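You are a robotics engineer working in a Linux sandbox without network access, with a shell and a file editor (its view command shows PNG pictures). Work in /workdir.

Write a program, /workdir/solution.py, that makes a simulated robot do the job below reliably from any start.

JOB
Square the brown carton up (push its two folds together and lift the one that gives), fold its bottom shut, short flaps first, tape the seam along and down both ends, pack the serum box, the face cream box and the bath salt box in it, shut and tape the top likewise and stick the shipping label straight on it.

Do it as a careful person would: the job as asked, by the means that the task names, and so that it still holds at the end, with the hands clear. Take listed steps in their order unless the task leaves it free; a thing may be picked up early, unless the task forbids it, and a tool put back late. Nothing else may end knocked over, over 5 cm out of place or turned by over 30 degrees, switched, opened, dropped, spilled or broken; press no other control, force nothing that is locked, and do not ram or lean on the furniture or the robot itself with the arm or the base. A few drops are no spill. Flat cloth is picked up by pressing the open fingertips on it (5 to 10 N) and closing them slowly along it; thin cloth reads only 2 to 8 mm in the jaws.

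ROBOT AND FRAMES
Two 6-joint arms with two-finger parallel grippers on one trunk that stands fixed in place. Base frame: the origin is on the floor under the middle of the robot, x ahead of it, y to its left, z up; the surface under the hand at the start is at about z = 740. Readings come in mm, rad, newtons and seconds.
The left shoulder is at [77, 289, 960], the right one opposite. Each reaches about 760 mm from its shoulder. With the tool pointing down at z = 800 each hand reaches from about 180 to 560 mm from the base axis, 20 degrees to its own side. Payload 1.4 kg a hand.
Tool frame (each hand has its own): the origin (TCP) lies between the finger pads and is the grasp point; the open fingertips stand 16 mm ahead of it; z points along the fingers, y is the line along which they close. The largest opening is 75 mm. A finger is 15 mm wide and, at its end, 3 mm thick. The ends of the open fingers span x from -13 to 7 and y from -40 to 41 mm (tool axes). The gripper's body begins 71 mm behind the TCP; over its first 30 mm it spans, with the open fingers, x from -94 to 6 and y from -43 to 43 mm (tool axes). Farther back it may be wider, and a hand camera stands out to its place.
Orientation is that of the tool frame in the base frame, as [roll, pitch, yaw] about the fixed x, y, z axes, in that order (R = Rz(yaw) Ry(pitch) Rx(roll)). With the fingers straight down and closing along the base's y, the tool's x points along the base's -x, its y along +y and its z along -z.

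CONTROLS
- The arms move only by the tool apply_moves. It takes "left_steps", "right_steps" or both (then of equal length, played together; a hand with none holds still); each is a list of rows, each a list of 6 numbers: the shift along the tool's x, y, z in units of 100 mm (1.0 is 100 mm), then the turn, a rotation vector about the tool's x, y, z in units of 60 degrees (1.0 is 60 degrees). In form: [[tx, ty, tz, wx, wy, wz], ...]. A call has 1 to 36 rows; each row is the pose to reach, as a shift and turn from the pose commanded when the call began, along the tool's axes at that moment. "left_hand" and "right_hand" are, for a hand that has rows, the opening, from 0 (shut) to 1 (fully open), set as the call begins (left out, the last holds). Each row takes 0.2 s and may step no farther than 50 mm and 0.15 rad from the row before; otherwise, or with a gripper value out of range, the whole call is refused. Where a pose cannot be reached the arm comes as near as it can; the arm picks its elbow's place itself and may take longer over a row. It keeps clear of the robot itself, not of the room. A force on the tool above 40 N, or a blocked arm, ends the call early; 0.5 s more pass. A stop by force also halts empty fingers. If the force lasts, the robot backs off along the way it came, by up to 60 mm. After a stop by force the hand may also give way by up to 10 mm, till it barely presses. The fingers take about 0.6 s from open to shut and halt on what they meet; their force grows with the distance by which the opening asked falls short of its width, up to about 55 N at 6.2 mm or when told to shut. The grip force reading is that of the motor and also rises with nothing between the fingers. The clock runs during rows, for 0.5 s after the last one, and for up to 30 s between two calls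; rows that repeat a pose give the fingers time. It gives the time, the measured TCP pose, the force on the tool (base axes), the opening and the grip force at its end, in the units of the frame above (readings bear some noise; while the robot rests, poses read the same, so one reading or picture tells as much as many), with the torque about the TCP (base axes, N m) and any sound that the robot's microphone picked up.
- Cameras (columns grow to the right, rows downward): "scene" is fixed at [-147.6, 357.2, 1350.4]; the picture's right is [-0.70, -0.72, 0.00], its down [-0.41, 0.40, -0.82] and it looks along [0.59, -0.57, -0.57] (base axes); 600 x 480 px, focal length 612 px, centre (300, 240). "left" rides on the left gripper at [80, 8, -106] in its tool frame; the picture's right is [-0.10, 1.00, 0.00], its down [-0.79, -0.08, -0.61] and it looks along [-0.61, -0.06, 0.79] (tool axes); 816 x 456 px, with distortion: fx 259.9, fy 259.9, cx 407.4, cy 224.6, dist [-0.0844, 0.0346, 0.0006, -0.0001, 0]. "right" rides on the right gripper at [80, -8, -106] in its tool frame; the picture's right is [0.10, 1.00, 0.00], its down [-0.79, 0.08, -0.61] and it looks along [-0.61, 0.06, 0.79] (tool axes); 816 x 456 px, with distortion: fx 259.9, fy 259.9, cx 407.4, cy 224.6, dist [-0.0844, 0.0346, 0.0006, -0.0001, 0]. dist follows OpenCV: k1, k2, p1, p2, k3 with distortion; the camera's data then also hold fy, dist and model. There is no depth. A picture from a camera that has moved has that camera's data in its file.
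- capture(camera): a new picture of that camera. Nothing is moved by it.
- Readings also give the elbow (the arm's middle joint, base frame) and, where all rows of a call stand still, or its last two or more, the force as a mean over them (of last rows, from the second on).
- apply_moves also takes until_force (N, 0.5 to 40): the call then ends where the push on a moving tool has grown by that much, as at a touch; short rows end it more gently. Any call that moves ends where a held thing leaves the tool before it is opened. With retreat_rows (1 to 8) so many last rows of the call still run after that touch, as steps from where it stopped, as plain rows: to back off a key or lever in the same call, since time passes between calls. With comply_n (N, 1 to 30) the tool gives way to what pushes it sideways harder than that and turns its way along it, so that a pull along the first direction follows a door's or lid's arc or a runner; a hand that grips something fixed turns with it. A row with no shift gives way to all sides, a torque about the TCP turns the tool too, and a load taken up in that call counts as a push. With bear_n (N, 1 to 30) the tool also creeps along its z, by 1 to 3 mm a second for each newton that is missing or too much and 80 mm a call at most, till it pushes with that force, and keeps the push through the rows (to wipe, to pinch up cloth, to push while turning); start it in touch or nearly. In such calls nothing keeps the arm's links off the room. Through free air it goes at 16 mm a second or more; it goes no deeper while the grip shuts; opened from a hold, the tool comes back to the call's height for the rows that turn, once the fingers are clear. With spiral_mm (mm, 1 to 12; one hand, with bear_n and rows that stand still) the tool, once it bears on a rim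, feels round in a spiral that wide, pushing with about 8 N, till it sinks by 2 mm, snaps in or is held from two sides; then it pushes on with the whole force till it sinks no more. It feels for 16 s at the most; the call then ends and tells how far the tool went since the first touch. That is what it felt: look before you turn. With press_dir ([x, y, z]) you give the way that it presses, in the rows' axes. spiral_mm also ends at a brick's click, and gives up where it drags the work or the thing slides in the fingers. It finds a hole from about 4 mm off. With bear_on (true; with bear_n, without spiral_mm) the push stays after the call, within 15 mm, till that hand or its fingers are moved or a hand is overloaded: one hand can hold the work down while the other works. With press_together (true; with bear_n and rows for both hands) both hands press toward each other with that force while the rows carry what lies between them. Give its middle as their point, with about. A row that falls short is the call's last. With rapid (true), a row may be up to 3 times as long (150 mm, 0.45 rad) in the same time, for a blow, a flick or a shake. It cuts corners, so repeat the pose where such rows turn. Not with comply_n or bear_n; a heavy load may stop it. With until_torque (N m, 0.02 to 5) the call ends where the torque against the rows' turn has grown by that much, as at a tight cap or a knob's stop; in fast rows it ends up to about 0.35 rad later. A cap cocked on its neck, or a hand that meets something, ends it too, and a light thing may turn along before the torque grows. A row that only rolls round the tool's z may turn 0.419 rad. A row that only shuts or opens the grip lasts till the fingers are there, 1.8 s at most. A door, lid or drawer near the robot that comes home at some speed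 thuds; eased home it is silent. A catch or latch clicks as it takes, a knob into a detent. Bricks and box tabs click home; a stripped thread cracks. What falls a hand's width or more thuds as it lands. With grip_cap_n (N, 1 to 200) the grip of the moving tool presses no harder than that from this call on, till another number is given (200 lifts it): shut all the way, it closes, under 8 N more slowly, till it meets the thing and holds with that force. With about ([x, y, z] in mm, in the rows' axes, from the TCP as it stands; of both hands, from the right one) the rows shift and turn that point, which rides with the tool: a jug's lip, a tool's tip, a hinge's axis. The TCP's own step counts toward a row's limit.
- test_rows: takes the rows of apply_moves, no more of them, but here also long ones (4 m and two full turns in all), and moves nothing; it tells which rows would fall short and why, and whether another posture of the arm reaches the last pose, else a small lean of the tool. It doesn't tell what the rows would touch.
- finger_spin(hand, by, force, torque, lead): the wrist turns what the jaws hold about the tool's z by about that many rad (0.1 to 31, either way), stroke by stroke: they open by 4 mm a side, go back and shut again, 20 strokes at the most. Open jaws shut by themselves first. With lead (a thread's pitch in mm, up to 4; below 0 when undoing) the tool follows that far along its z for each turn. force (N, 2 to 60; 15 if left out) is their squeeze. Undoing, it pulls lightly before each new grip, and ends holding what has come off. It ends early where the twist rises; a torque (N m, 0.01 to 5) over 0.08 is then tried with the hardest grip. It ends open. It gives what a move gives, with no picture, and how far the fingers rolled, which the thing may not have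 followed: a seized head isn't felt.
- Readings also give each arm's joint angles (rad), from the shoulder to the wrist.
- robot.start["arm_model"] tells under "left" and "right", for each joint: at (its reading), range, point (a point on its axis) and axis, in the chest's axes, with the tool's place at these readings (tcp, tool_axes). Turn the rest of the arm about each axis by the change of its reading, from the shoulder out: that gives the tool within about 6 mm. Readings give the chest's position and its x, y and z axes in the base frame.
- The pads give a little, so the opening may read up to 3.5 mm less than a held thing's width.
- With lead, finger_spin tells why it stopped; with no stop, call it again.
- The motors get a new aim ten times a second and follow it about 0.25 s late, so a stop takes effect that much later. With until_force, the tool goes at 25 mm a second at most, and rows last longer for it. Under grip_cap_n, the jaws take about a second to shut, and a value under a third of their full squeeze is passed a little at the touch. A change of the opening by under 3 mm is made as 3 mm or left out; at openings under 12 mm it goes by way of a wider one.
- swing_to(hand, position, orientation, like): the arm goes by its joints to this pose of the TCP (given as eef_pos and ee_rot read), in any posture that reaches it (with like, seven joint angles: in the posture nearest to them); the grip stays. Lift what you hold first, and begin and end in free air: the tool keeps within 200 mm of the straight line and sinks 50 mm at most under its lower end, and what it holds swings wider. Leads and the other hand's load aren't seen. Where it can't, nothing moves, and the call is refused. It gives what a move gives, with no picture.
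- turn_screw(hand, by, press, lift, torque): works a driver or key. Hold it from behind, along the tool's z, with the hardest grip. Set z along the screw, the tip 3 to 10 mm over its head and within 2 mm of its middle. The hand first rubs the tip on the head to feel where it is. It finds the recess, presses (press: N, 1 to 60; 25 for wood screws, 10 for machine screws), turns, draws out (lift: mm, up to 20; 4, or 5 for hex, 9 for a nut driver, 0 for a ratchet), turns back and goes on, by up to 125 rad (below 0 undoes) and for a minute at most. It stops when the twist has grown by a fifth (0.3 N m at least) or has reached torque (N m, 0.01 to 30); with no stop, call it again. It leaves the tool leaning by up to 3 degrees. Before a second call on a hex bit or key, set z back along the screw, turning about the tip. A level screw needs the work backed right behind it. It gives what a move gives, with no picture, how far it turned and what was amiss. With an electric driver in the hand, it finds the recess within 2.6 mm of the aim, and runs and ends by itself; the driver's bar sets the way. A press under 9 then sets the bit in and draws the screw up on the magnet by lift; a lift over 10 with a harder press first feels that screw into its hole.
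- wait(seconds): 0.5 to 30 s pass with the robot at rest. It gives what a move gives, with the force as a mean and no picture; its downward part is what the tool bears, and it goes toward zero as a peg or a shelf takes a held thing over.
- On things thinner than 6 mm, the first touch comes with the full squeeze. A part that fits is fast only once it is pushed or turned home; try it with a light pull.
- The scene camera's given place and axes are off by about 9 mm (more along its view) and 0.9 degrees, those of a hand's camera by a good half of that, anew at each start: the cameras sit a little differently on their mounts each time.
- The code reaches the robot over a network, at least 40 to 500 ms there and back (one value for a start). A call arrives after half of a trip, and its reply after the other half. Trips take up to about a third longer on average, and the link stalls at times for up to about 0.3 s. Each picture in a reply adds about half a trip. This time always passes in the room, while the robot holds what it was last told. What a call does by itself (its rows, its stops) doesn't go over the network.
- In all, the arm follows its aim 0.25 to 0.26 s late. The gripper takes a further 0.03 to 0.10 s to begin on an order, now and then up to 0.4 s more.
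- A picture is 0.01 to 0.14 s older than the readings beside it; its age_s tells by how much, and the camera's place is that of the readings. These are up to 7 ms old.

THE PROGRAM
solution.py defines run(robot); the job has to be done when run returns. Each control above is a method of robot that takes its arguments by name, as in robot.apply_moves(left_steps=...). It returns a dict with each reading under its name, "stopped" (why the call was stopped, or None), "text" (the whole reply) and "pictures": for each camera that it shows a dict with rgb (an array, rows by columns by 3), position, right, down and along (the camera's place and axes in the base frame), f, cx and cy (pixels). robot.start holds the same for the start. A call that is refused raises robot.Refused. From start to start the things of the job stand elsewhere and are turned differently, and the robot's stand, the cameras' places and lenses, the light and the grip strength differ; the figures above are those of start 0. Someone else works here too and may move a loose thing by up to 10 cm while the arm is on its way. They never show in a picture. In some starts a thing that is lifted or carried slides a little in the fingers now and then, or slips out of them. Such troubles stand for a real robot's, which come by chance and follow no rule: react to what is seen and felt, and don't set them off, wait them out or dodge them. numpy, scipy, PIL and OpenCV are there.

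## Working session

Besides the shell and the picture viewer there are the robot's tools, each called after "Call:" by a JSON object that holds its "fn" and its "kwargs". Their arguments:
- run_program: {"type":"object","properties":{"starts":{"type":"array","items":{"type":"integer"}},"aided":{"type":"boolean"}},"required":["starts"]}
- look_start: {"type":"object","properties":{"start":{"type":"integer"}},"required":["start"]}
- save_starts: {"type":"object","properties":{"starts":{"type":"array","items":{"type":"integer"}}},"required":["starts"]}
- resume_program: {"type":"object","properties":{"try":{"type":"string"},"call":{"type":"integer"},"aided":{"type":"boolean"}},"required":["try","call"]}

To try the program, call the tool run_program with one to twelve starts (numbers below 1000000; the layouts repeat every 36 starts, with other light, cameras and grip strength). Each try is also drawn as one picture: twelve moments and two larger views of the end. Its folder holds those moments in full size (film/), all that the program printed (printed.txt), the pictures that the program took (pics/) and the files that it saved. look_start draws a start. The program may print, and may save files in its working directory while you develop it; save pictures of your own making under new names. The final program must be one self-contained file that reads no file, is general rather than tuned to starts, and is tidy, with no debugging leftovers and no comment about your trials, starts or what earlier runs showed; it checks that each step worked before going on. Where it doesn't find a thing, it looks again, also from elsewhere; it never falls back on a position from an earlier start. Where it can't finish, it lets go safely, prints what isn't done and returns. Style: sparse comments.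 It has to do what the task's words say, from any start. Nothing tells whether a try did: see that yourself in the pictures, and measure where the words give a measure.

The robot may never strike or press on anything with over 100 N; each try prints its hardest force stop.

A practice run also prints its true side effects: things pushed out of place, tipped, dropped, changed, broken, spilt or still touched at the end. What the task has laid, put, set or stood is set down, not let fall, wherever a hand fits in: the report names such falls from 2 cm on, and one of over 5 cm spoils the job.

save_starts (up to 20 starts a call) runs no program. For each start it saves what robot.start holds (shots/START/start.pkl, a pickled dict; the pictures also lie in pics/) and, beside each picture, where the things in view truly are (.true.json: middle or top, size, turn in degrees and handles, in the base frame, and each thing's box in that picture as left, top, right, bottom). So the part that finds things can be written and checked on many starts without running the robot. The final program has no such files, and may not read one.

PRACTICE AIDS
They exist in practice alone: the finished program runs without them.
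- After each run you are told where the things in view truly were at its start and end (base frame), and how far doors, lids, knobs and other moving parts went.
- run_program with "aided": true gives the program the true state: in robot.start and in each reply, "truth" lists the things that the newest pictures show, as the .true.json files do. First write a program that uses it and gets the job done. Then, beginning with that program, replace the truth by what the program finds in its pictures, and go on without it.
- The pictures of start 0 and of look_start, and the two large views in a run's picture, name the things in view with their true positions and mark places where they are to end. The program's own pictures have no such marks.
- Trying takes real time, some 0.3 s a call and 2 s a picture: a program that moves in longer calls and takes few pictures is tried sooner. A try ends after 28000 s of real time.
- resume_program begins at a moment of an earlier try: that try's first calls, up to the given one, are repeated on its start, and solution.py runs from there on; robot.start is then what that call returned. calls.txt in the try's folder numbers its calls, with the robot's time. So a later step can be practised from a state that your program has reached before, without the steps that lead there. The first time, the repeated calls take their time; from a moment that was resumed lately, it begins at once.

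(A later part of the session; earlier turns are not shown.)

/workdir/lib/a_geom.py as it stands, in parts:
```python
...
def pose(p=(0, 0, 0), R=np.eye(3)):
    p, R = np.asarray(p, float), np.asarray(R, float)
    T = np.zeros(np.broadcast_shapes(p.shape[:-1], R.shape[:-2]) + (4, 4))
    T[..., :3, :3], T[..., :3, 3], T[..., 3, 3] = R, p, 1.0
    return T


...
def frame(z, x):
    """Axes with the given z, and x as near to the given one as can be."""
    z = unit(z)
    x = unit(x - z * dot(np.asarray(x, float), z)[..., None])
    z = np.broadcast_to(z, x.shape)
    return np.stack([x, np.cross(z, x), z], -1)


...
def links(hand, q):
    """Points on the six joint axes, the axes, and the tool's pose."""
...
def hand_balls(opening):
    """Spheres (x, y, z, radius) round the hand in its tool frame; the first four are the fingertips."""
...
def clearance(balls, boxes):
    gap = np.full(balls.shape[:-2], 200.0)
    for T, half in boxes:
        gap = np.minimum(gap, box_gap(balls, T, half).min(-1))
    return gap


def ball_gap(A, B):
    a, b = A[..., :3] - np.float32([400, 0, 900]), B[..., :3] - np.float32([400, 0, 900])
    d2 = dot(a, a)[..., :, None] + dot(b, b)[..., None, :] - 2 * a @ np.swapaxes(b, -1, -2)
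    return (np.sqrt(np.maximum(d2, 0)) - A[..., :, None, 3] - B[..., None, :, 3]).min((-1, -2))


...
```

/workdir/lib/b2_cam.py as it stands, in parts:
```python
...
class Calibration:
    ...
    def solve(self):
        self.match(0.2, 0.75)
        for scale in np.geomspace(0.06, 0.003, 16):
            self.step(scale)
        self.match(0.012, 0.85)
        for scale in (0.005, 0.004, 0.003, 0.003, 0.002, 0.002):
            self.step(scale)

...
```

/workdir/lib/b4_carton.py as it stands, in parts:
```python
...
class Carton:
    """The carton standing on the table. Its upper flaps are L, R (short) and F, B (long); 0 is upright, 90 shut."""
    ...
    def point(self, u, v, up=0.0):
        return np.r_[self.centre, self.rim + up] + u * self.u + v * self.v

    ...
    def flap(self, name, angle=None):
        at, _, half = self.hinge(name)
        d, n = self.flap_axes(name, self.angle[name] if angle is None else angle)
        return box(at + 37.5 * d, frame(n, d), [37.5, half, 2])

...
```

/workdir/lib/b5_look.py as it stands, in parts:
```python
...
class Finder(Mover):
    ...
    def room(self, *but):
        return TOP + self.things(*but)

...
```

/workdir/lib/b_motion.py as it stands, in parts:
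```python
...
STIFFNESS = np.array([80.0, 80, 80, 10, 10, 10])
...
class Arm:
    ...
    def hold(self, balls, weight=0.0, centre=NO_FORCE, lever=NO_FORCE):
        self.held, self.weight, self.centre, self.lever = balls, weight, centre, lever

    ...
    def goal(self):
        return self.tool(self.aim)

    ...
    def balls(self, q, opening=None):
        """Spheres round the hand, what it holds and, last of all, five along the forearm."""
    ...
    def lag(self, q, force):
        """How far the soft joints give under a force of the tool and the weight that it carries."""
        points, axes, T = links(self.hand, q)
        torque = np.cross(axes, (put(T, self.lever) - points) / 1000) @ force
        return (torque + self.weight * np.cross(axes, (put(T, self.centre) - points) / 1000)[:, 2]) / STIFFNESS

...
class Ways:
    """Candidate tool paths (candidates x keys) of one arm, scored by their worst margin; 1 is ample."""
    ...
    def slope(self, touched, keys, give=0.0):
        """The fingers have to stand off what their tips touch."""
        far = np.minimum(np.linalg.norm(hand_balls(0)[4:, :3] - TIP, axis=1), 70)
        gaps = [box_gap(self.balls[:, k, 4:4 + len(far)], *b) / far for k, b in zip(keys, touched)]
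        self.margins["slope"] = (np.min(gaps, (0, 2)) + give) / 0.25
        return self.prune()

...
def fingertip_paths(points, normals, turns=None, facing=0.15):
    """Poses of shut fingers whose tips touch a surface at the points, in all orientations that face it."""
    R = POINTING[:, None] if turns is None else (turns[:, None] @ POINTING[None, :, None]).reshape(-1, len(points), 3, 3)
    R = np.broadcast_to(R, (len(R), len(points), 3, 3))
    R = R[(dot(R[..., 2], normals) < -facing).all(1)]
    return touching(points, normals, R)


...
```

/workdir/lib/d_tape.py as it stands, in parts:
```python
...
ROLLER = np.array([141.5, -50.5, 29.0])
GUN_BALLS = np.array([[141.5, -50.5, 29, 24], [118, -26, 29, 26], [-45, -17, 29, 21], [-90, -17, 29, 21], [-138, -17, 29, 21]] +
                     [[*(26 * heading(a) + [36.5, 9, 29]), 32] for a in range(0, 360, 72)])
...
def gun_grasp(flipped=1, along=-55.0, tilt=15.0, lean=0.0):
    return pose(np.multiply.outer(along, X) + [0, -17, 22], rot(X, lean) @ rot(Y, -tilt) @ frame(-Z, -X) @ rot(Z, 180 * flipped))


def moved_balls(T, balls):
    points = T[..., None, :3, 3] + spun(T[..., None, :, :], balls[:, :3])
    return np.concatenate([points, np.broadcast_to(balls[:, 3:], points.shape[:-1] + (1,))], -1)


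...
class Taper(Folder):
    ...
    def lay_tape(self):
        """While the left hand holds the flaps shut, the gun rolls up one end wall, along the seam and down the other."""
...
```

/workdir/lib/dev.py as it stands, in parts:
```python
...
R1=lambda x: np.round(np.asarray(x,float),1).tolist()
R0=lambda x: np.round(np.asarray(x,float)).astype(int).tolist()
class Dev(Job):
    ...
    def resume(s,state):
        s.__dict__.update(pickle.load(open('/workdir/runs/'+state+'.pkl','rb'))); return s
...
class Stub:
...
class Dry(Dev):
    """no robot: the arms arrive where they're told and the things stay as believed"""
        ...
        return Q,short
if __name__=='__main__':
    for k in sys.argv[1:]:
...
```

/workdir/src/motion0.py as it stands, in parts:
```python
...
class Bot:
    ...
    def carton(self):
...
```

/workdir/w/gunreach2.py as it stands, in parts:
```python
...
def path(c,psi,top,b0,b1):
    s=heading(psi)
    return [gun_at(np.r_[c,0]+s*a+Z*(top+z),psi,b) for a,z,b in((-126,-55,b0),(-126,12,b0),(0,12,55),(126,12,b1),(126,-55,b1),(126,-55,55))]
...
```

View /workdir/runs/080_start1/film.png

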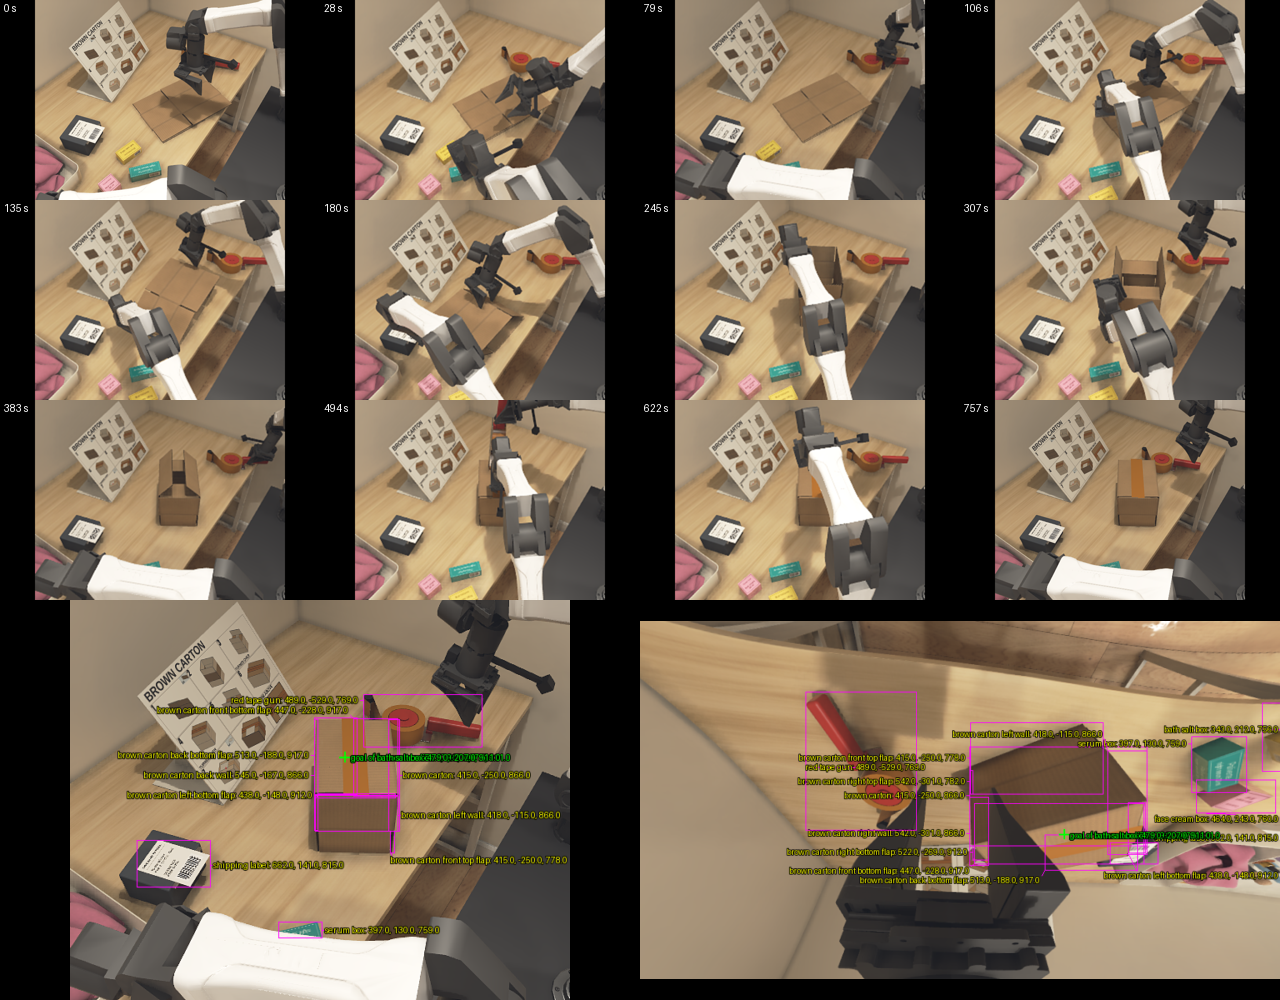

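```bash
cd /workdir; cat > w/t_along.py <<'E'
import sys; sys.path.insert(0,'/workdir/lib')
from dev import *
import dev, b_motion
class D(Dry):
    def play(s,paths,grips=None,hold=0,fast=False,**o):
        n=max([len(p) for p in paths.values()]+[0]); out=[]
        st={h:(a.aim,a.push) for h,a in s.arms.items()}
        for i in range(n):
            for h,p in paths.items(): st[h]=p[min(i,len(p)-1)]
            A,B=(s.arms[h].balls(st[h][0]+s.arms[h].lag(*st[h])) for h in HANDS)
            A,B=(np.r_[x[:len(hand_balls(0))],x[-5:]] for x in (A,B))
            d=np.linalg.norm(A[:,None,:3]-B[None,:,:3],axis=-1)-A[:,None,3]-B[None,:,3]
            k=np.unravel_index(d.argmin(),d.shape); out.append(f'{i+1}:{d.min():.0f}({k[0]},{k[1]})')
        if n>8 or 1: print('[',s.n+1,']',list(paths),*out[::2], R0(s.left.goal[:3,3]),R1(s.left.goal[:3,2]),R1(s.left.goal[:3,0]))
        super().play(paths,grips,hold,fast,**o)
for st in sys.argv[1:]:
    j=D(Stub()).resume(st); print(j.carton.state)
    j.lay_tape()
print(len(hand_balls(0)))
E
python w/t_along.py 080_start1/state153 080_start30/state140 2>&1 | cut -c1-420; sed -n '/taping its bottom/,/packing/p' runs/080_start32/log.txt | cut -c1-200 | head -50
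```

```text
[ 459.4 -217.5  -57.4    1.    90.5   88.1   45.3   41. ]
    way left l:reac1.3,trun7.8,gun1.9,room7.1
[ 154 ] ['left'] 1:314(14,40) [418, -152, 992] [0.3, -0.5, -0.8] [-0.4, 0.6, -0.6]
[ 155 ] ['left'] 1:318(20,40) 3:328(20,40) 5:346(20,40) 7:369(20,40) [418, -152, 992] [0.3, -0.5, -0.8] [-0.4, 0.6, -0.6]
[ 156 ] ['left'] 1:376(36,40) [418, -152, 935] [0.3, -0.5, -0.8] [-0.4, 0.6, -0.6]
[ 157 ] ['right'] 1:370(36,40) 3:358(36,40) 5:347(36,40) 7:337(36,40) 9:328(36,40) 11:319(36,40) 13:311(36,40) 15:304(36,40) 17:296(36,40) 19:289(36,40) 21:282(36,40) 23:271(36,39) [418, -152, 935] [0.3, -0.5, -0.8] [-0.4, 0.6, -0.6]
[ 158 ] ['right'] 1:250(28,24) 3:235(28,24) 5:204(28,17) 7:212(32,17) 9:219(32,17) 11:227(36,17) [418, -152, 935] [0.3, -0.5, -0.8] [-0.4, 0.6, -0.6]
[ 159 ] ['right'] 1:233(36,24) 3:243(36,24) 5:242(36,24) 7:221(36,24) 9:204(36,24) 11:186(32,17) [418, -152, 935] [0.3, -0.5, -0.8] [-0.4, 0.6, -0.6]
    way left l:reac2.7,trun8.0,gun0.3,slop2.1,room6.8
[ 160 ] ['left'] 1:110(28,17) 3:102(20,17) [418, -152, 935] [0.3, -0.5, -0.8] [-0.4, 0.6, -0.6]
[ 161 ] ['left'] 1:97(14,9) 3:103(14,1) 5:126(14,1) [418, -152, 957] [0.3, -0.5, -0.8] [-0.4, 0.6, -0.6]
[ 162 ] ['left'] 1:138(14,1) 3:145(14,1) 5:194(28,1) [466, -112, 957] [0.1, -0.7, -0.7] [-0.8, 0.4, -0.5]
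[ 163 ] ['right'] 1:187(28,1) 3:173(28,1) 5:161(28,1) 7:150(28,1) 9:140(28,1) 11:132(36,3) 13:118(36,3) 15:104(36,3) 17:91(36,3) 19:80(36,3) 21:70(36,3) 23:62(36,3) 25:56(36,3) 27:54(36,3) 29:47(37,3) 31:38(39,15) 33:31(39,15) 35:27(38,3) 37:19(38,3) [466, -112, 935] [0.1, -0.7, -0.7] [-0.8, 0.4, -0.5]
[ 165 ] ['right'] 1:20(38,3) 3:16(40,15) [466, -112, 935] [0.1, -0.7, -0.7] [-0.8, 0.4, -0.5]
[ 166 ] ['right'] 1:22(39,15) 3:25(39,15) 5:33(39,15) 7:44(39,14) [466, -112, 935] [0.1, -0.7, -0.7] [-0.8, 0.4, -0.5]
[ 167 ] ['right'] 1:34(39,15) 3:25(39,15) 5:31(37,3) 7:37(37,1) 9:50(37,1) [466, -112, 935] [0.1, -0.7, -0.7] [-0.8, 0.4, -0.5]
[ 168 ] ['left'] 1:35(37,1) [466, -112, 935] [0.1, -0.7, -0.7] [-0.8, 0.4, -0.5]
[ 451.5 -201.   -56.5    1.4   94.1   94.9   45.7   42.3]
    way left l:reac2.7,trun7.4,gun1.9,room7.1
[ 141 ] ['left'] 1:309(20,40) [409, -136, 992] [0.4, -0.5, -0.8] [-0.4, 0.6, -0.6]
[ 142 ] ['left'] 1:314(20,40) 3:326(20,40) 5:346(20,40) 7:362(36,40) [409, -136, 992] [0.4, -0.5, -0.8] [-0.4, 0.6, -0.6]
[ 143 ] ['left'] 1:363(36,40) [409, -136, 935] [0.4, -0.5, -0.8] [-0.4, 0.6, -0.6]
[ 144 ] ['right'] 1:359(36,40) 3:350(36,40) 5:342(36,40) 7:333(36,40) 9:325(36,40) 11:317(36,40) 13:309(36,40) 15:302(36,40) 17:295(36,40) 19:289(36,40) 21:284(36,40) 23:277(36,39) 25:251(28,24) [409, -136, 935] [0.4, -0.5, -0.8] [-0.4, 0.6, -0.6]
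[ 145 ] ['right'] 1:243(28,24) 3:227(28,24) 5:195(28,17) 7:207(28,17) 9:215(28,33) 11:223(32,17) [409, -136, 935] [0.4, -0.5, -0.8] [-0.4, 0.6, -0.6]
[ 146 ] ['right'] 1:231(32,17) 3:242(36,24) 5:241(36,24) 7:221(32,17) 9:203(32,17) 11:185(32,17) [409, -136, 935] [0.4, -0.5, -0.8] [-0.4, 0.6, -0.6]
    way left l:reac3.5,trun8.0,gun0.3,slop2.4,room7.2
[ 147 ] ['left'] 1:112(28,17) 3:104(20,17) [409, -136, 935] [0.4, -0.5, -0.8] [-0.4, 0.6, -0.6]
[ 148 ] ['left'] 1:104(14,9) 3:121(14,1) [409, -136, 957] [0.4, -0.5, -0.8] [-0.4, 0.6, -0.6]
[ 149 ] ['left'] 1:127(14,1) 3:133(14,1) 5:185(28,1) [457, -96, 958] [0.1, -0.7, -0.7] [-0.5, 0.5, -0.7]
[ 150 ] ['right'] 1:177(28,1) 3:161(28,1) 5:147(28,1) 7:134(28,1) 9:122(28,1) 11:113(28,1) 13:106(28,1) 15:94(36,3) 17:80(36,3) 19:68(36,3) 21:57(36,3) 23:48(36,3) 25:42(36,3) 27:41(36,3) 29:38(37,3) 31:29(39,15) 33:20(39,15) 35:17(39,15) 37:15(39,15) [457, -96, 936] [0.1, -0.7, -0.7] [-0.5, 0.5, -0.7]
[ 152 ] ['right'] 1:12(39,15) 3:13(39,15) [457, -96, 936] [0.1, -0.7, -0.7] [-0.5, 0.5, -0.7]
[ 153 ] ['right'] 1:27(39,15) 3:34(39,15) 5:39(38,14) 7:40(38,14) [457, -96, 936] [0.1, -0.7, -0.7] [-0.5, 0.5, -0.7]
[ 154 ] ['right'] 1:41(38,14) 3:21(39,15) 5:23(37,3) 7:23(37,3) 9:33(37,1) [457, -96, 936] [0.1, -0.7, -0.7] [-0.5, 0.5, -0.7]
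[ 155 ] ['left'] 1:23(37,3) [457, -96, 936] [0.1, -0.7, -0.7] [-0.5, 0.5, -0.7]
36
[175] t=399.0 real=818 cpu=111    ===== taping its bottom
[177] spot gun 50 [407, -620, 29] err [4, -5, 0] [0.64, 42.0, 0.45]
[179] t=419.1 gun gripped | l p=[297,379,981] e=[-3,-1,1]/0 W=[0,0,-1] o=0.0 | r p=[373,-663,769] e=[6,-1,7]/1 W=[1,0,-1] o=21.8
    way left l:reac2.3,trun7.6,gun1.9,room7.1
[182] confirm [1, -2, 0] 0.86 49 true [0, 0, 0]
[184] t=427.5 held | l p=[414,-148,934] e=[1,2,-1]/1 W=[0,-1,-14] o=26.7 | r p=[373,-662,852] e=[6,0,10]/1 W=[1,0,0] o=21.8
   # 186  heard: rip, rip
[186] up roller 108 11 13 beta 86
   # 187  heard: rip
[187] over roller 44 -5 11 beta 87
    way left l:reac3.4,trun8.0,gun0.2,slop2.3,room6.7
   # 191  right hand out of reach, approached as far as the arm can: row 33 (row 33: the arm would meet the other arm; short by 3.0 mm and 0.017 rad) heard: rip, rip, rip, rip
    RETRY a pose is out of reach
   # 196  heard: snap
    way left l:reac2.0,trun7.0,othe2.4,room5.7
    way right r:reac1.3,trun4.0,othe2.3,room3.1
[203] t=473.7 track Carton [459, -216, -56, 2, 83, 26, 46, 51] err [4, -1, 0, 1, -10, -67, -44, -40] 0.54 177 4
    TRUTH USED
[205] spot gun 50 [405, -622, 29] err [5, -4, 1] [0.69, 46.0, 0.4]
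[207] t=491.1 gun gripped | l p=[299,378,979] e=[-1,-2,-1]/0 W=[0,0,1] o=0.0 | r p=[364,-662,762] e=[-1,2,0]/0 W=[0,0,0] o=21.8
    way left l:reac2.3,trun7.5,gun1.9,room7.1
[210] confirm [3, -2, 2] 0.48 52 true [0, 0, 0]
[212] t=499.7 held | l p=[399,-139,935] e=[-13,11,0]/3 W=[2,-3,-17] o=27.1 | r p=[367,-664,842] e=[2,0,0]/0 W=[-1,0,0] o=21.8
   # 214  heard: rip
[214] up roller 128 5 2 beta 84
   # 215  heard: rip, rip
[215] over roller 49 -1 13 beta 87
    way left l:reac3.5,trun8.0,gun0.3,slop2.4,room6.7
   # 219  right hand out of reach, approached as far as the arm can: row 34 (row 34: the arm would meet the other arm; short by 10.0 mm and 0.017 rad) heard: rip, rip, rip, rip, rip
    RETRY a pose is out of reach
   # 224  heard: snap
    way left l:reac2.0,trun7.0,othe2.4,room5.7
    way right r:reac1.3,trun4.0,othe2.3,room3.0
[231] t=546.0 track Carton [458, -220, -57, 0, 74, 83, -20, 70] err [1, -3, 0, -1, -19, -10, -110, -21] 0.53 199 4
    TRUTH USED
[233] spot gun 50 [407, -623, 28] err [4, -4, 0] [0.61, 38.0, 0.39]
[235] t=560.7 gun gripped | l p=[298,379,981] e=[-2,-1,1]/0 W=[0,0,0] o=0.0 | r p=[367,-664,762] e=[0,0,0]/0 W=[0,0,0] o=21.8
    way left l:reac2.0,trun7.6,gun1.9,room7.1
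[238] confirm [1, -4, -1] 0.41 48 true [0, 0, 0]
    way left l:reac2.0,trun7.0,othe2.4,room5.7
    way right r:reac1.9,trun8.0,othe2.1,room5.7
[241] t=569.9 track Carton [461, -218, -56, 2, 93, 92, 79, 70] err [3, -1, 0, 1, 0, -1, -12, -21] 0.52 180 4
    TRUTH USED
[244] t=584.0 held | l p=[406,-138,934] e=[-9,14,0]/3 W=[2,-3,-17] o=27.1 | r p=[343,-379,1227] e=[-1,4,3]/1 W=[-2,-3,-2] o=21.8
[246] up roller 126 5 2 beta 84
   # 247  heard: rip, rip
[247] over roller 52 1 14 beta 87
    way left l:reac3.3,trun8.0,gun0.3,slop2.1,room7.2
   # 251  heard: rip, rip, rip, rip, rip
[252] along roller -145 7 10 beta 40
```

```bash
cd /workdir; cat w/t_stand.py; cat > w/t_beside.py <<'E'
import sys; sys.path.insert(0,'/workdir/lib')
from dev import *
import d_tape
j=Dry(Stub()).resume('080_start1/state153')
for a in j.arms.values(): a.base=np.eye(4); a.offset=np.zeros(6)
nb=len(hand_balls(0))
def lagged(arm,q,f):
    return np.array([x+arm.lag(x,f) for x in q])
def best(stand,rim,pitch=37,along=-55,tilt=15,verbose=False):
    c=Carton(np.array(stand,float),rim,L=90,R=90,F=90,B=90)
    G=gun_grasp(1,along,tilt); D=inv(G)
    j.right.hold(moved_balls(D,GUN_BALLS),5.0,put(D,[10,0,25]),put(D,ROLLER)); j.right.width=24
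    keys=[(45,15,88,0,8),(-30,15,66,0,8),(-65,15,52,0,8),(-100,15,pitch+5,0,7),(-132,13,pitch+1,-1,0),(-125.5,-10,pitch,4.5,.5),(-125.5,-66,pitch,4.5,.5),(-125.5,-70,55,4.5,.5),(-125.5,-62,65,4.5,.5)]
    Q=[];room=[]
    for u,up,p,al,dn in keys+[(160,-68,85,0,0),(125,9,85,0,0)]:
        R=frame(-c.v,np.cos(np.radians(p))*c.u-np.sin(np.radians(p))*Z)
        q,r=j.right.solve(pose(c.point(u,0,up-1)-R@ROLLER,R)@G); room.append(r); Q.append(q+j.right.lag(q,al*c.u-dn*Z))
    RB=j.right.balls(np.array(Q)); trunk=clearance(RB[:,:-3],TRUNK).min(); RB=RB[:-2]
    spots=[(u,v) for u in(-100,-75,-45,-15,20) for v in (57,66)]
    Ts=[fingertip_paths(c.point(u,v,3)[None],Z[None],facing=0.45) for u,v in spots]
    ids=np.concatenate([[i]*len(T) for i,T in enumerate(Ts)])
    w=Ways(j.left,np.concatenate(Ts),0.0,100000)
    w.slope([c.flap('B',90)],[0])
    ok=(w.margins['reach']>0.4)&(w.margins['slope']>0.6)
    T=w.T[ok,0]; idx=ids[w.index[ok]]
    q=j.left.solve(T)[0]
    pts,ax,TT=links('left',q); tq=np.cross(ax,(TT[:,None,:3,3]-pts)/1000)@(-12*Z)/STIFFNESS
    B=j.left.balls(q+tq,0.0)
    hand=np.r_[0:nb,-5:0]
    g1=np.min([ball_gap(B,one[hand]) for one in RB],0); g2=np.min([ball_gap(j.left.balls(q,0.0),one[nb:-5]) for one in RB],0)
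    m=np.minimum(g1-30,g2); i=np.argmax(m)
    return f'{g1[i]:.0f}/{g2[i]:.0f} r{min(room):.2f} t{trunk:.0f}'+(f' {spots[idx[i]]} z={R1(T[i,:3,2])} x={R1(T[i,:3,0])}' if verbose else '')
if __name__=='__main__':
  for rim in (917,843):
    for x,y in ((460,-205),(460,-250),(500,-205),(430,-180),(480,-150)):
        for yaw in (-57,-50,-43,-36):
            print(rim,x,y,yaw,best((x,y,yaw),rim,verbose=True))
E
time python w/t_beside.py
```

```text
import sys; sys.path.insert(0,'/workdir/lib')
from dev import *
j=Dry(Stub()); j.places={}; j.clutter=[]
j.right.hold(moved_balls(inv(TAPING),GUN_BALLS)); held=j.right.held
def marg(p,rim):
    j.right.release()
    c=Carton(p,rim,L=0,R=0,F=-10,B=-10); m={}
    a,b=j.short_ways(c); m['L']=a.margin(); m['R']=b.margin()
    c=Carton(p,rim,L=90,R=90,F=-10,B=-10); m['B']=j.long_ways(c,'B').margin(); c.angle['B']=44; m['F']=j.long_ways(c,'F').margin()
    c.angle['F']=44; j.right.hold(held); run=j.tape_run(c); poses=lambda *legs: [T for leg in legs for T, _ in run[leg]]
    m['t']=Ways(j.right,np.array(poses(*run))[None],24).margin()
    m['h']=j.hold_ways(c,poses('up','over')).margin(); 
    if rim<900:
        m['l']=Ways(j.left,j.label_poses(c.point(0,37),c.u,LAY),26).margin()
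    return m
for yaw in (-52,-58,-64,-70):
    print('yaw',yaw,'x=410..500 across')
    for y in range(-310,-139,35):
        row=''
        for x in range(410,501,30):
            for rim in (ON_FLAPS,ON_BOTTOM):
                m=marg([x,y,yaw],rim); k=min(m,key=m.get); row+=f' {k}{m[k]:4.1f}'
            row+=' |'
        print(y,row,flush=True)
917 460 -205 -57 63/39 r0.63 t101 (-100, 66) z=[-0.3, -0.8, -0.5] x=[-0.5, -0.3, 0.8]
917 460 -205 -50 74/41 r0.48 t86 (-15, 66) z=[-0.1, -0.9, -0.5] x=[-0.5, -0.4, 0.8]
917 460 -205 -43 86/41 r0.33 t56 (20, 66) z=[0.2, -0.9, -0.5] x=[-0.8, 0.2, -0.6]
917 460 -205 -36 106/45 r0.19 t24 (20, 66) z=[0.2, -0.9, -0.5] x=[-0.5, 0.4, -0.8]
917 460 -250 -57 72/38 r0.49 t84 (-100, 66) z=[-0.3, -0.8, -0.5] x=[-0.5, -0.3, 0.8]
917 460 -250 -50 94/33 r0.33 t54 (-100, 66) z=[-0.1, -0.9, -0.5] x=[-0.8, 0.4, -0.5]
917 460 -250 -43 115/33 r0.20 t23 (-15, 66) z=[-0.1, -0.9, -0.5] x=[-0.5, -0.4, 0.8]
917 460 -250 -36 95/33 r0.10 t9 (-100, 66) z=[-0.1, -0.9, -0.5] x=[-1.0, 0.1, 0.0]
917 500 -205 -57 53/33 r0.71 t121 (-100, 66) z=[-0.1, -0.7, -0.7] x=[-0.2, -0.6, 0.7]
917 500 -205 -50 76/34 r0.53 t90 (-100, 66) z=[-0.1, -0.9, -0.5] x=[-0.8, 0.4, -0.5]
917 500 -205 -43 80/32 r0.37 t60 (-15, 66) z=[0.2, -0.9, -0.5] x=[-0.5, 0.4, -0.8]
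917 500 -205 -36 96/33 r0.23 t27 (-100, 66) z=[-0.1, -0.9, -0.5] x=[-1.0, 0.1, 0.0]
917 430 -180 -57 53/36 r0.56 t81 (-100, 66) z=[-0.3, -0.8, -0.5] x=[-0.7, -0.2, 0.7]
917 430 -180 -50 77/53 r0.55 t74 (-15, 66) z=[-0.3, -0.8, -0.5] x=[-0.2, -0.5, 0.9]
917 430 -180 -43 91/53 r0.40 t70 (20, 66) z=[-0.1, -0.9, -0.5] x=[-0.5, -0.4, 0.8]
917 430 -180 -36 107/53 r0.25 t41 (20, 66) z=[0.2, -0.9, -0.5] x=[-0.8, 0.2, -0.6]
917 480 -150 -57 37/38 r0.67 t117 (-100, 66) z=[-0.3, -0.8, -0.5] x=[-0.2, -0.5, 0.9]
917 480 -150 -50 67/40 r0.71 t111 (-100, 66) z=[-0.3, -0.8, -0.5] x=[-0.5, -0.3, 0.8]
917 480 -150 -43 77/42 r0.53 t96 (-15, 66) z=[-0.1, -0.7, -0.7] x=[-0.2, -0.6, 0.7]
917 480 -150 -36 88/48 r0.37 t67 (20, 66) z=[0.2, -0.9, -0.5] x=[-0.8, 0.2, -0.6]
843 460 -205 -57 56/35 r0.46 t36 (-100, 66) z=[-0.3, -0.8, -0.5] x=[-0.7, -0.2, 0.7]
843 460 -205 -50 70/39 r0.33 t30 (-15, 66) z=[-0.1, -0.9, -0.5] x=[-0.5, -0.4, 0.8]
843 460 -205 -43 78/39 r0.20 t15 (-15, 66) z=[-0.1, -0.9, -0.5] x=[-0.5, 0.5, -0.7]
843 460 -205 -36 123/51 r0.03 t-7 (20, 66) z=[-0.1, -0.9, -0.5] x=[-0.5, -0.4, 0.8]
843 460 -250 -57 69/36 r0.32 t35 (-100, 66) z=[-0.3, -0.8, -0.5] x=[-0.2, -0.5, 0.9]
843 460 -250 -50 92/33 r0.20 t11 (-15, 66) z=[-0.1, -0.9, -0.5] x=[-0.5, -0.4, 0.8]
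843 460 -250 -43 114/30 r0.03 t-10 (-15, 66) z=[-0.1, -0.9, -0.5] x=[-0.5, -0.4, 0.8]
843 460 -250 -36 116/33 r-0.13 t-44 (20, 66) z=[0.2, -0.9, -0.5] x=[-0.5, 0.4, -0.8]
843 500 -205 -57 53/31 r0.49 t54 (-100, 57) z=[-0.3, -0.8, -0.5] x=[-0.2, -0.5, 0.9]
843 500 -205 -50 84/33 r0.38 t46 (-100, 66) z=[-0.3, -0.8, -0.5] x=[-0.2, -0.5, 0.9]
843 500 -205 -43 65/29 r0.25 t34 (-15, 66) z=[0.2, -0.9, -0.5] x=[-0.5, 0.4, -0.8]
843 500 -205 -36 93/31 r0.08 t4 (-100, 66) z=[-0.3, -0.8, -0.5] x=[-0.7, -0.2, 0.7]
843 430 -180 -57 60/36 r0.47 t27 (-100, 66) z=[-0.5, -0.7, -0.5] x=[0.1, -0.6, 0.8]
843 430 -180 -50 76/41 r0.36 t27 (-100, 66) z=[-0.3, -0.8, -0.5] x=[-0.2, 0.6, -0.8]
843 430 -180 -43 87/50 r0.23 t22 (20, 66) z=[-0.1, -0.9, -0.5] x=[-0.5, -0.4, 0.8]
843 430 -180 -36 110/54 r0.10 t1 (20, 66) z=[-0.1, -0.9, -0.5] x=[-0.9, 0.2, -0.3]
843 480 -150 -57 31/25 r0.61 t49 (-100, 66) z=[-0.3, -0.8, -0.5] x=[-0.5, -0.3, 0.8]
843 480 -150 -50 66/39 r0.49 t38 (-100, 66) z=[-0.3, -0.8, -0.5] x=[-0.5, -0.3, 0.8]
843 480 -150 -43 70/48 r0.39 t34 (20, 66) z=[-0.1, -0.9, -0.5] x=[-0.5, -0.4, 0.8]
843 480 -150 -36 96/53 r0.26 t34 (20, 66) z=[-0.1, -0.9, -0.5] x=[-0.5, -0.4, 0.8]
real	0m15.440s
user	0m14.066s
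sys	0m1.550s
```

```bash
cd /workdir; for s in 0 1 4 9 17 23 30 32; do echo "== $s"; grep -n "gun gripped\|   # " runs/080_start$s/log.txt | grep -v heard | head -7 | cut -c1-170; done; sed -n '/\[252\] along/,/turning it/p' runs/080_start32/log.txt | cut -c1-200
```

```text
== 0
13:[32] t=68.1 gun gripped | l p=[300,379,981] e=[0,-1,1]/0 W=[0,0,-1] o=75.1 | r p=[338,-659,763] e=[3,-1,1]/1 W=[0,0,0] o=21.8
57:   # 100 stopped in row 2 (left hand): the held thing left the tool; the commanded pose is now the measured one
66:   # 114 stopped in row 21 (left hand): the arm was blocked; the commanded pose is now the measured one
87:[149] t=373.6 gun gripped | l p=[298,379,980] e=[-2,-1,0]/1 W=[0,0,0] o=0.0 | r p=[283,-780,770] e=[9,-2,8]/1 W=[0,-1,-1] o=21.8
98:[172] t=428.0 gun gripped | l p=[299,380,980] e=[-1,0,0]/0 W=[0,0,0] o=0.0 | r p=[283,-791,769] e=[8,-4,7]/1 W=[0,-1,-1] o=21.8
112:[195] t=485.5 gun gripped | l p=[299,380,980] e=[-1,0,0]/0 W=[0,0,0] o=0.0 | r p=[280,-798,770] e=[9,-2,8]/1 W=[0,-1,-1] o=21.8
126:[218] t=540.9 gun gripped | l p=[298,380,980] e=[-2,0,0]/0 W=[0,0,0] o=0.0 | r p=[277,-809,770] e=[10,-4,8]/1 W=[1,-2,-2] o=21.8
== 1
13:[32] t=70.9 gun gripped | l p=[299,379,980] e=[-1,-1,0]/0 W=[0,0,0] o=75.0 | r p=[426,-560,758] e=[-3,2,-4]/0 W=[0,0,1] o=21.8
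36:   # 71 stopped in row 9 (right hand): the force on the tool passed its limit at 40 N (the readings are from after the stop); the commanded pose is now the measured on
76:   # 126 stopped in row 22 (left hand): the arm was blocked; the commanded pose is now the measured one
90:[150] t=382.9 gun gripped | l p=[299,379,980] e=[-1,-1,0]/0 W=[0,0,0] o=0.0 | r p=[312,-661,766] e=[2,-1,4]/1 W=[0,0,-1] o=21.8
109:[181] t=472.3 gun gripped | l p=[301,382,982] e=[1,2,2]/0 W=[0,0,-1] o=0.0 | r p=[312,-661,759] e=[-2,2,-3]/1 W=[0,0,1] o=21.8
128:[212] t=556.5 gun gripped | l p=[297,378,978] e=[-3,-2,-2]/0 W=[0,0,1] o=0.0 | r p=[318,-666,760] e=[1,1,-2]/0 W=[-1,0,1] o=21.8
150:[246] t=669.8 gun gripped | l p=[294,379,982] e=[-6,-1,2]/0 W=[1,0,-2] o=0.0 | r p=[316,-668,761] e=[-1,-1,-1]/0 W=[0,0,0] o=21.8
== 4
13:[32] t=73.8 gun gripped | l p=[299,381,979] e=[-1,1,-1]/0 W=[0,0,1] o=75.0 | r p=[295,-624,762] e=[2,-3,0]/0 W=[0,0,0] o=21.8
79:   # 123 stopped in row 4 (left hand): the force on the tool passed its limit at 40 N (the readings are from after the stop); the commanded pose is now the measured on
91:[136] t=334.3 gun gripped | l p=[296,382,977] e=[-4,2,-3]/0 W=[0,0,2] o=14.0 | r p=[252,-751,761] e=[0,2,-1]/0 W=[0,0,1] o=21.8
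92:   # 141  right hand out of reach, approached as far as the arm can: row 1 (row 1: the arm can't take that pose from this posture; short by 0.0 mm and 0.07 rad)
== 9
13:[32] t=76.7 gun gripped | l p=[302,379,979] e=[2,-1,-1]/0 W=[0,0,0] o=75.0 | r p=[483,-516,763] e=[2,0,1]/1 W=[-1,0,0] o=21.8
37:   # 69 stopped in row 9 (right hand): the force on the tool passed its limit at 40 N (the readings are from after the stop); the commanded pose is now the measured on
89:[147] t=388.3 gun gripped | l p=[297,380,976] e=[-3,0,-4]/1 W=[0,-1,3] o=0.0 | r p=[317,-609,760] e=[0,2,-2]/0 W=[-1,0,1] o=21.8
93:   # 153 stopped in row 13 (left hand): the held thing left the tool; the commanded pose is now the measured one
99:[169] t=435.3 gun gripped | l p=[320,358,949] e=[20,-22,-31]/18 W=[-24,15,23] o=0.0 | r p=[313,-612,761] e=[0,0,-1]/0 W=[0,0,1] o=21.8
104:   # 177  the right forearm leant on something, up to 5 N
109:[189] t=482.4 gun gripped | l p=[318,357,949] e=[18,-23,-31]/17 W=[-23,15,24] o=0.0 | r p=[311,-609,761] e=[0,1,-1]/0 W=[0,0,1] o=21.8
== 17
13:[32] t=78.4 gun gripped | l p=[299,381,979] e=[-1,1,-1]/0 W=[0,0,1] o=74.9 | r p=[447,-652,761] e=[1,1,-1]/0 W=[-1,0,0] o=21.8
46:   # 82 stopped in row 2 (right hand): the held thing left the tool; the commanded pose is now the measured one
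54:   # 96 stopped in row 21 (left hand): the arm was blocked; the commanded pose is now the measured one
68:[119] t=323.2 gun gripped | l p=[299,379,980] e=[-1,-1,0]/0 W=[0,0,0] o=0.0 | r p=[331,-726,770] e=[6,-4,8]/1 W=[1,0,-2] o=21.8
84:[142] t=382.9 gun gripped | l p=[298,380,979] e=[-2,0,-1]/0 W=[0,0,0] o=0.0 | r p=[336,-728,768] e=[6,-2,6]/1 W=[0,0,-1] o=21.8
100:[165] t=446.9 gun gripped | l p=[297,380,979] e=[-3,0,-1]/0 W=[0,0,1] o=0.0 | r p=[339,-732,770] e=[7,-3,8]/1 W=[0,0,-1] o=21.8
115:[188] t=511.1 gun gripped | l p=[298,380,978] e=[-2,0,-2]/0 W=[0,0,1] o=0.0 | r p=[334,-738,770] e=[5,-3,8]/1 W=[1,0,-2] o=21.8
== 23
13:[32] t=74.4 gun gripped | l p=[300,379,980] e=[0,-1,0]/0 W=[0,0,0] o=74.9 | r p=[340,-724,760] e=[0,0,-2]/0 W=[0,0,1] o=21.7
25:   # 53  left hand out of reach, approached as far as the arm can: row 7 (row 7: the arm would meet the robot's body; short by 12.0 mm and 0.035 rad)
78:   # 131 stopped in row 21 (left hand): the arm was blocked; the commanded pose is now the measured one
92:[155] t=386.0 gun gripped | l p=[298,379,980] e=[-2,-1,0]/0 W=[0,0,0] o=0.0 | r p=[283,-750,768] e=[10,-1,6]/1 W=[-1,-1,-1] o=21.7
95:   # 159 stopped in row 7 (left hand): the arm was blocked (hand on something outside); the commanded pose is now the measured one
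101:[175] t=428.8 gun gripped | l p=[299,380,980] e=[-1,0,0]/0 W=[0,0,0] o=0.0 | r p=[265,-755,754] e=[-13,-5,-8]/3 W=[3,0,1] o=21.7
104:   # 179 stopped in row 7 (left hand): the arm was blocked (hand on something outside); the commanded pose is now the measured one
== 30
13:[32] t=68.8 gun gripped | l p=[303,381,980] e=[3,1,0]/0 W=[0,0,0] o=75.1 | r p=[466,-515,760] e=[1,0,-2]/0 W=[0,0,1] o=21.8
57:   # 100 stopped in row 1 (right hand): the held thing left the tool; the commanded pose is now the measured one
65:   # 114 stopped in row 21 (left hand): the arm was blocked; the commanded pose is now the measured one
80:[137] t=321.3 gun gripped | l p=[300,379,980] e=[0,-1,0]/0 W=[0,0,0] o=0.0 | r p=[290,-603,767] e=[2,0,5]/1 W=[1,0,-2] o=21.8
97:[165] t=393.3 gun gripped | l p=[298,378,979] e=[-2,-2,-1]/0 W=[0,0,1] o=0.0 | r p=[285,-600,760] e=[0,1,-2]/0 W=[0,0,1] o=21.8
114:[193] t=466.6 gun gripped | l p=[298,379,980] e=[-2,-1,0]/0 W=[0,0,0] o=0.0 | r p=[282,-599,760] e=[0,1,-2]/0 W=[0,0,1] o=21.8
131:[221] t=539.5 gun gripped | l p=[299,379,980] e=[-1,-1,0]/0 W=[0,0,0] o=0.0 | r p=[280,-597,759] e=[-1,1,-3]/0 W=[-1,0,1] o=21.8
== 32
13:[32] t=67.4 gun gripped | l p=[299,380,982] e=[-1,0,2]/0 W=[0,0,-1] o=74.9 | r p=[485,-549,764] e=[2,1,2]/0 W=[0,0,-1] o=21.8
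34:   # 60 stopped in row 9 (left hand): the held thing left the tool; the commanded pose is now the measured one
56:   # 94 stopped in row 5 (left hand): the force on the tool passed its limit at 40 N (the readings are from after the stop); the commanded pose is now the measured one
97:   # 155 stopped in row 21 (left hand): the arm was blocked; the commanded pose is now the measured one
112:[179] t=419.1 gun gripped | l p=[297,379,981] e=[-3,-1,1]/0 W=[0,0,-1] o=0.0 | r p=[373,-663,769] e=[6,-1,7]/1 W=[1,0,-1] o=21.8
129:[207] t=491.1 gun gripped | l p=[299,378,979] e=[-1,-2,-1]/0 W=[0,0,1] o=0.0 | r p=[364,-662,762] e=[-1,2,0]/0 W=[0,0,0] o=21.8
146:[235] t=560.7 gun gripped | l p=[298,379,981] e=[-2,-1,1]/0 W=[0,0,0] o=0.0 | r p=[367,-664,762] e=[0,0,0]/0 W=[0,0,0] o=21.8
[252] along roller -145 7 10 beta 40
[253] off roller -136 1 -7 beta 38
   # 254  heard: rip
[254] down roller -114 -7 -64 beta 35
[255] cut roller -114 -6 -66 beta 47
   # 256  heard: snap
[256] cut roller -111 -3 -62 beta 52
[264] spot gun 50 [414, -622, 27] err [5, -5, 1] [0.65, 44.0, 0.4]
    way left l:reac1.6,trun8.0,othe4.7,room5.7
    way right r:reac1.9,trun3.6,othe3.3,room2.9
[267] t=633.6 track Carton [472, -222, -51, 1, 94, 93, 80, 85] err [4, -2, 1, 1, 0, 0, -10, -5] 0.63 150 4
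[267] t=633.6 real=1351 cpu=146    ===== turning it upright
```

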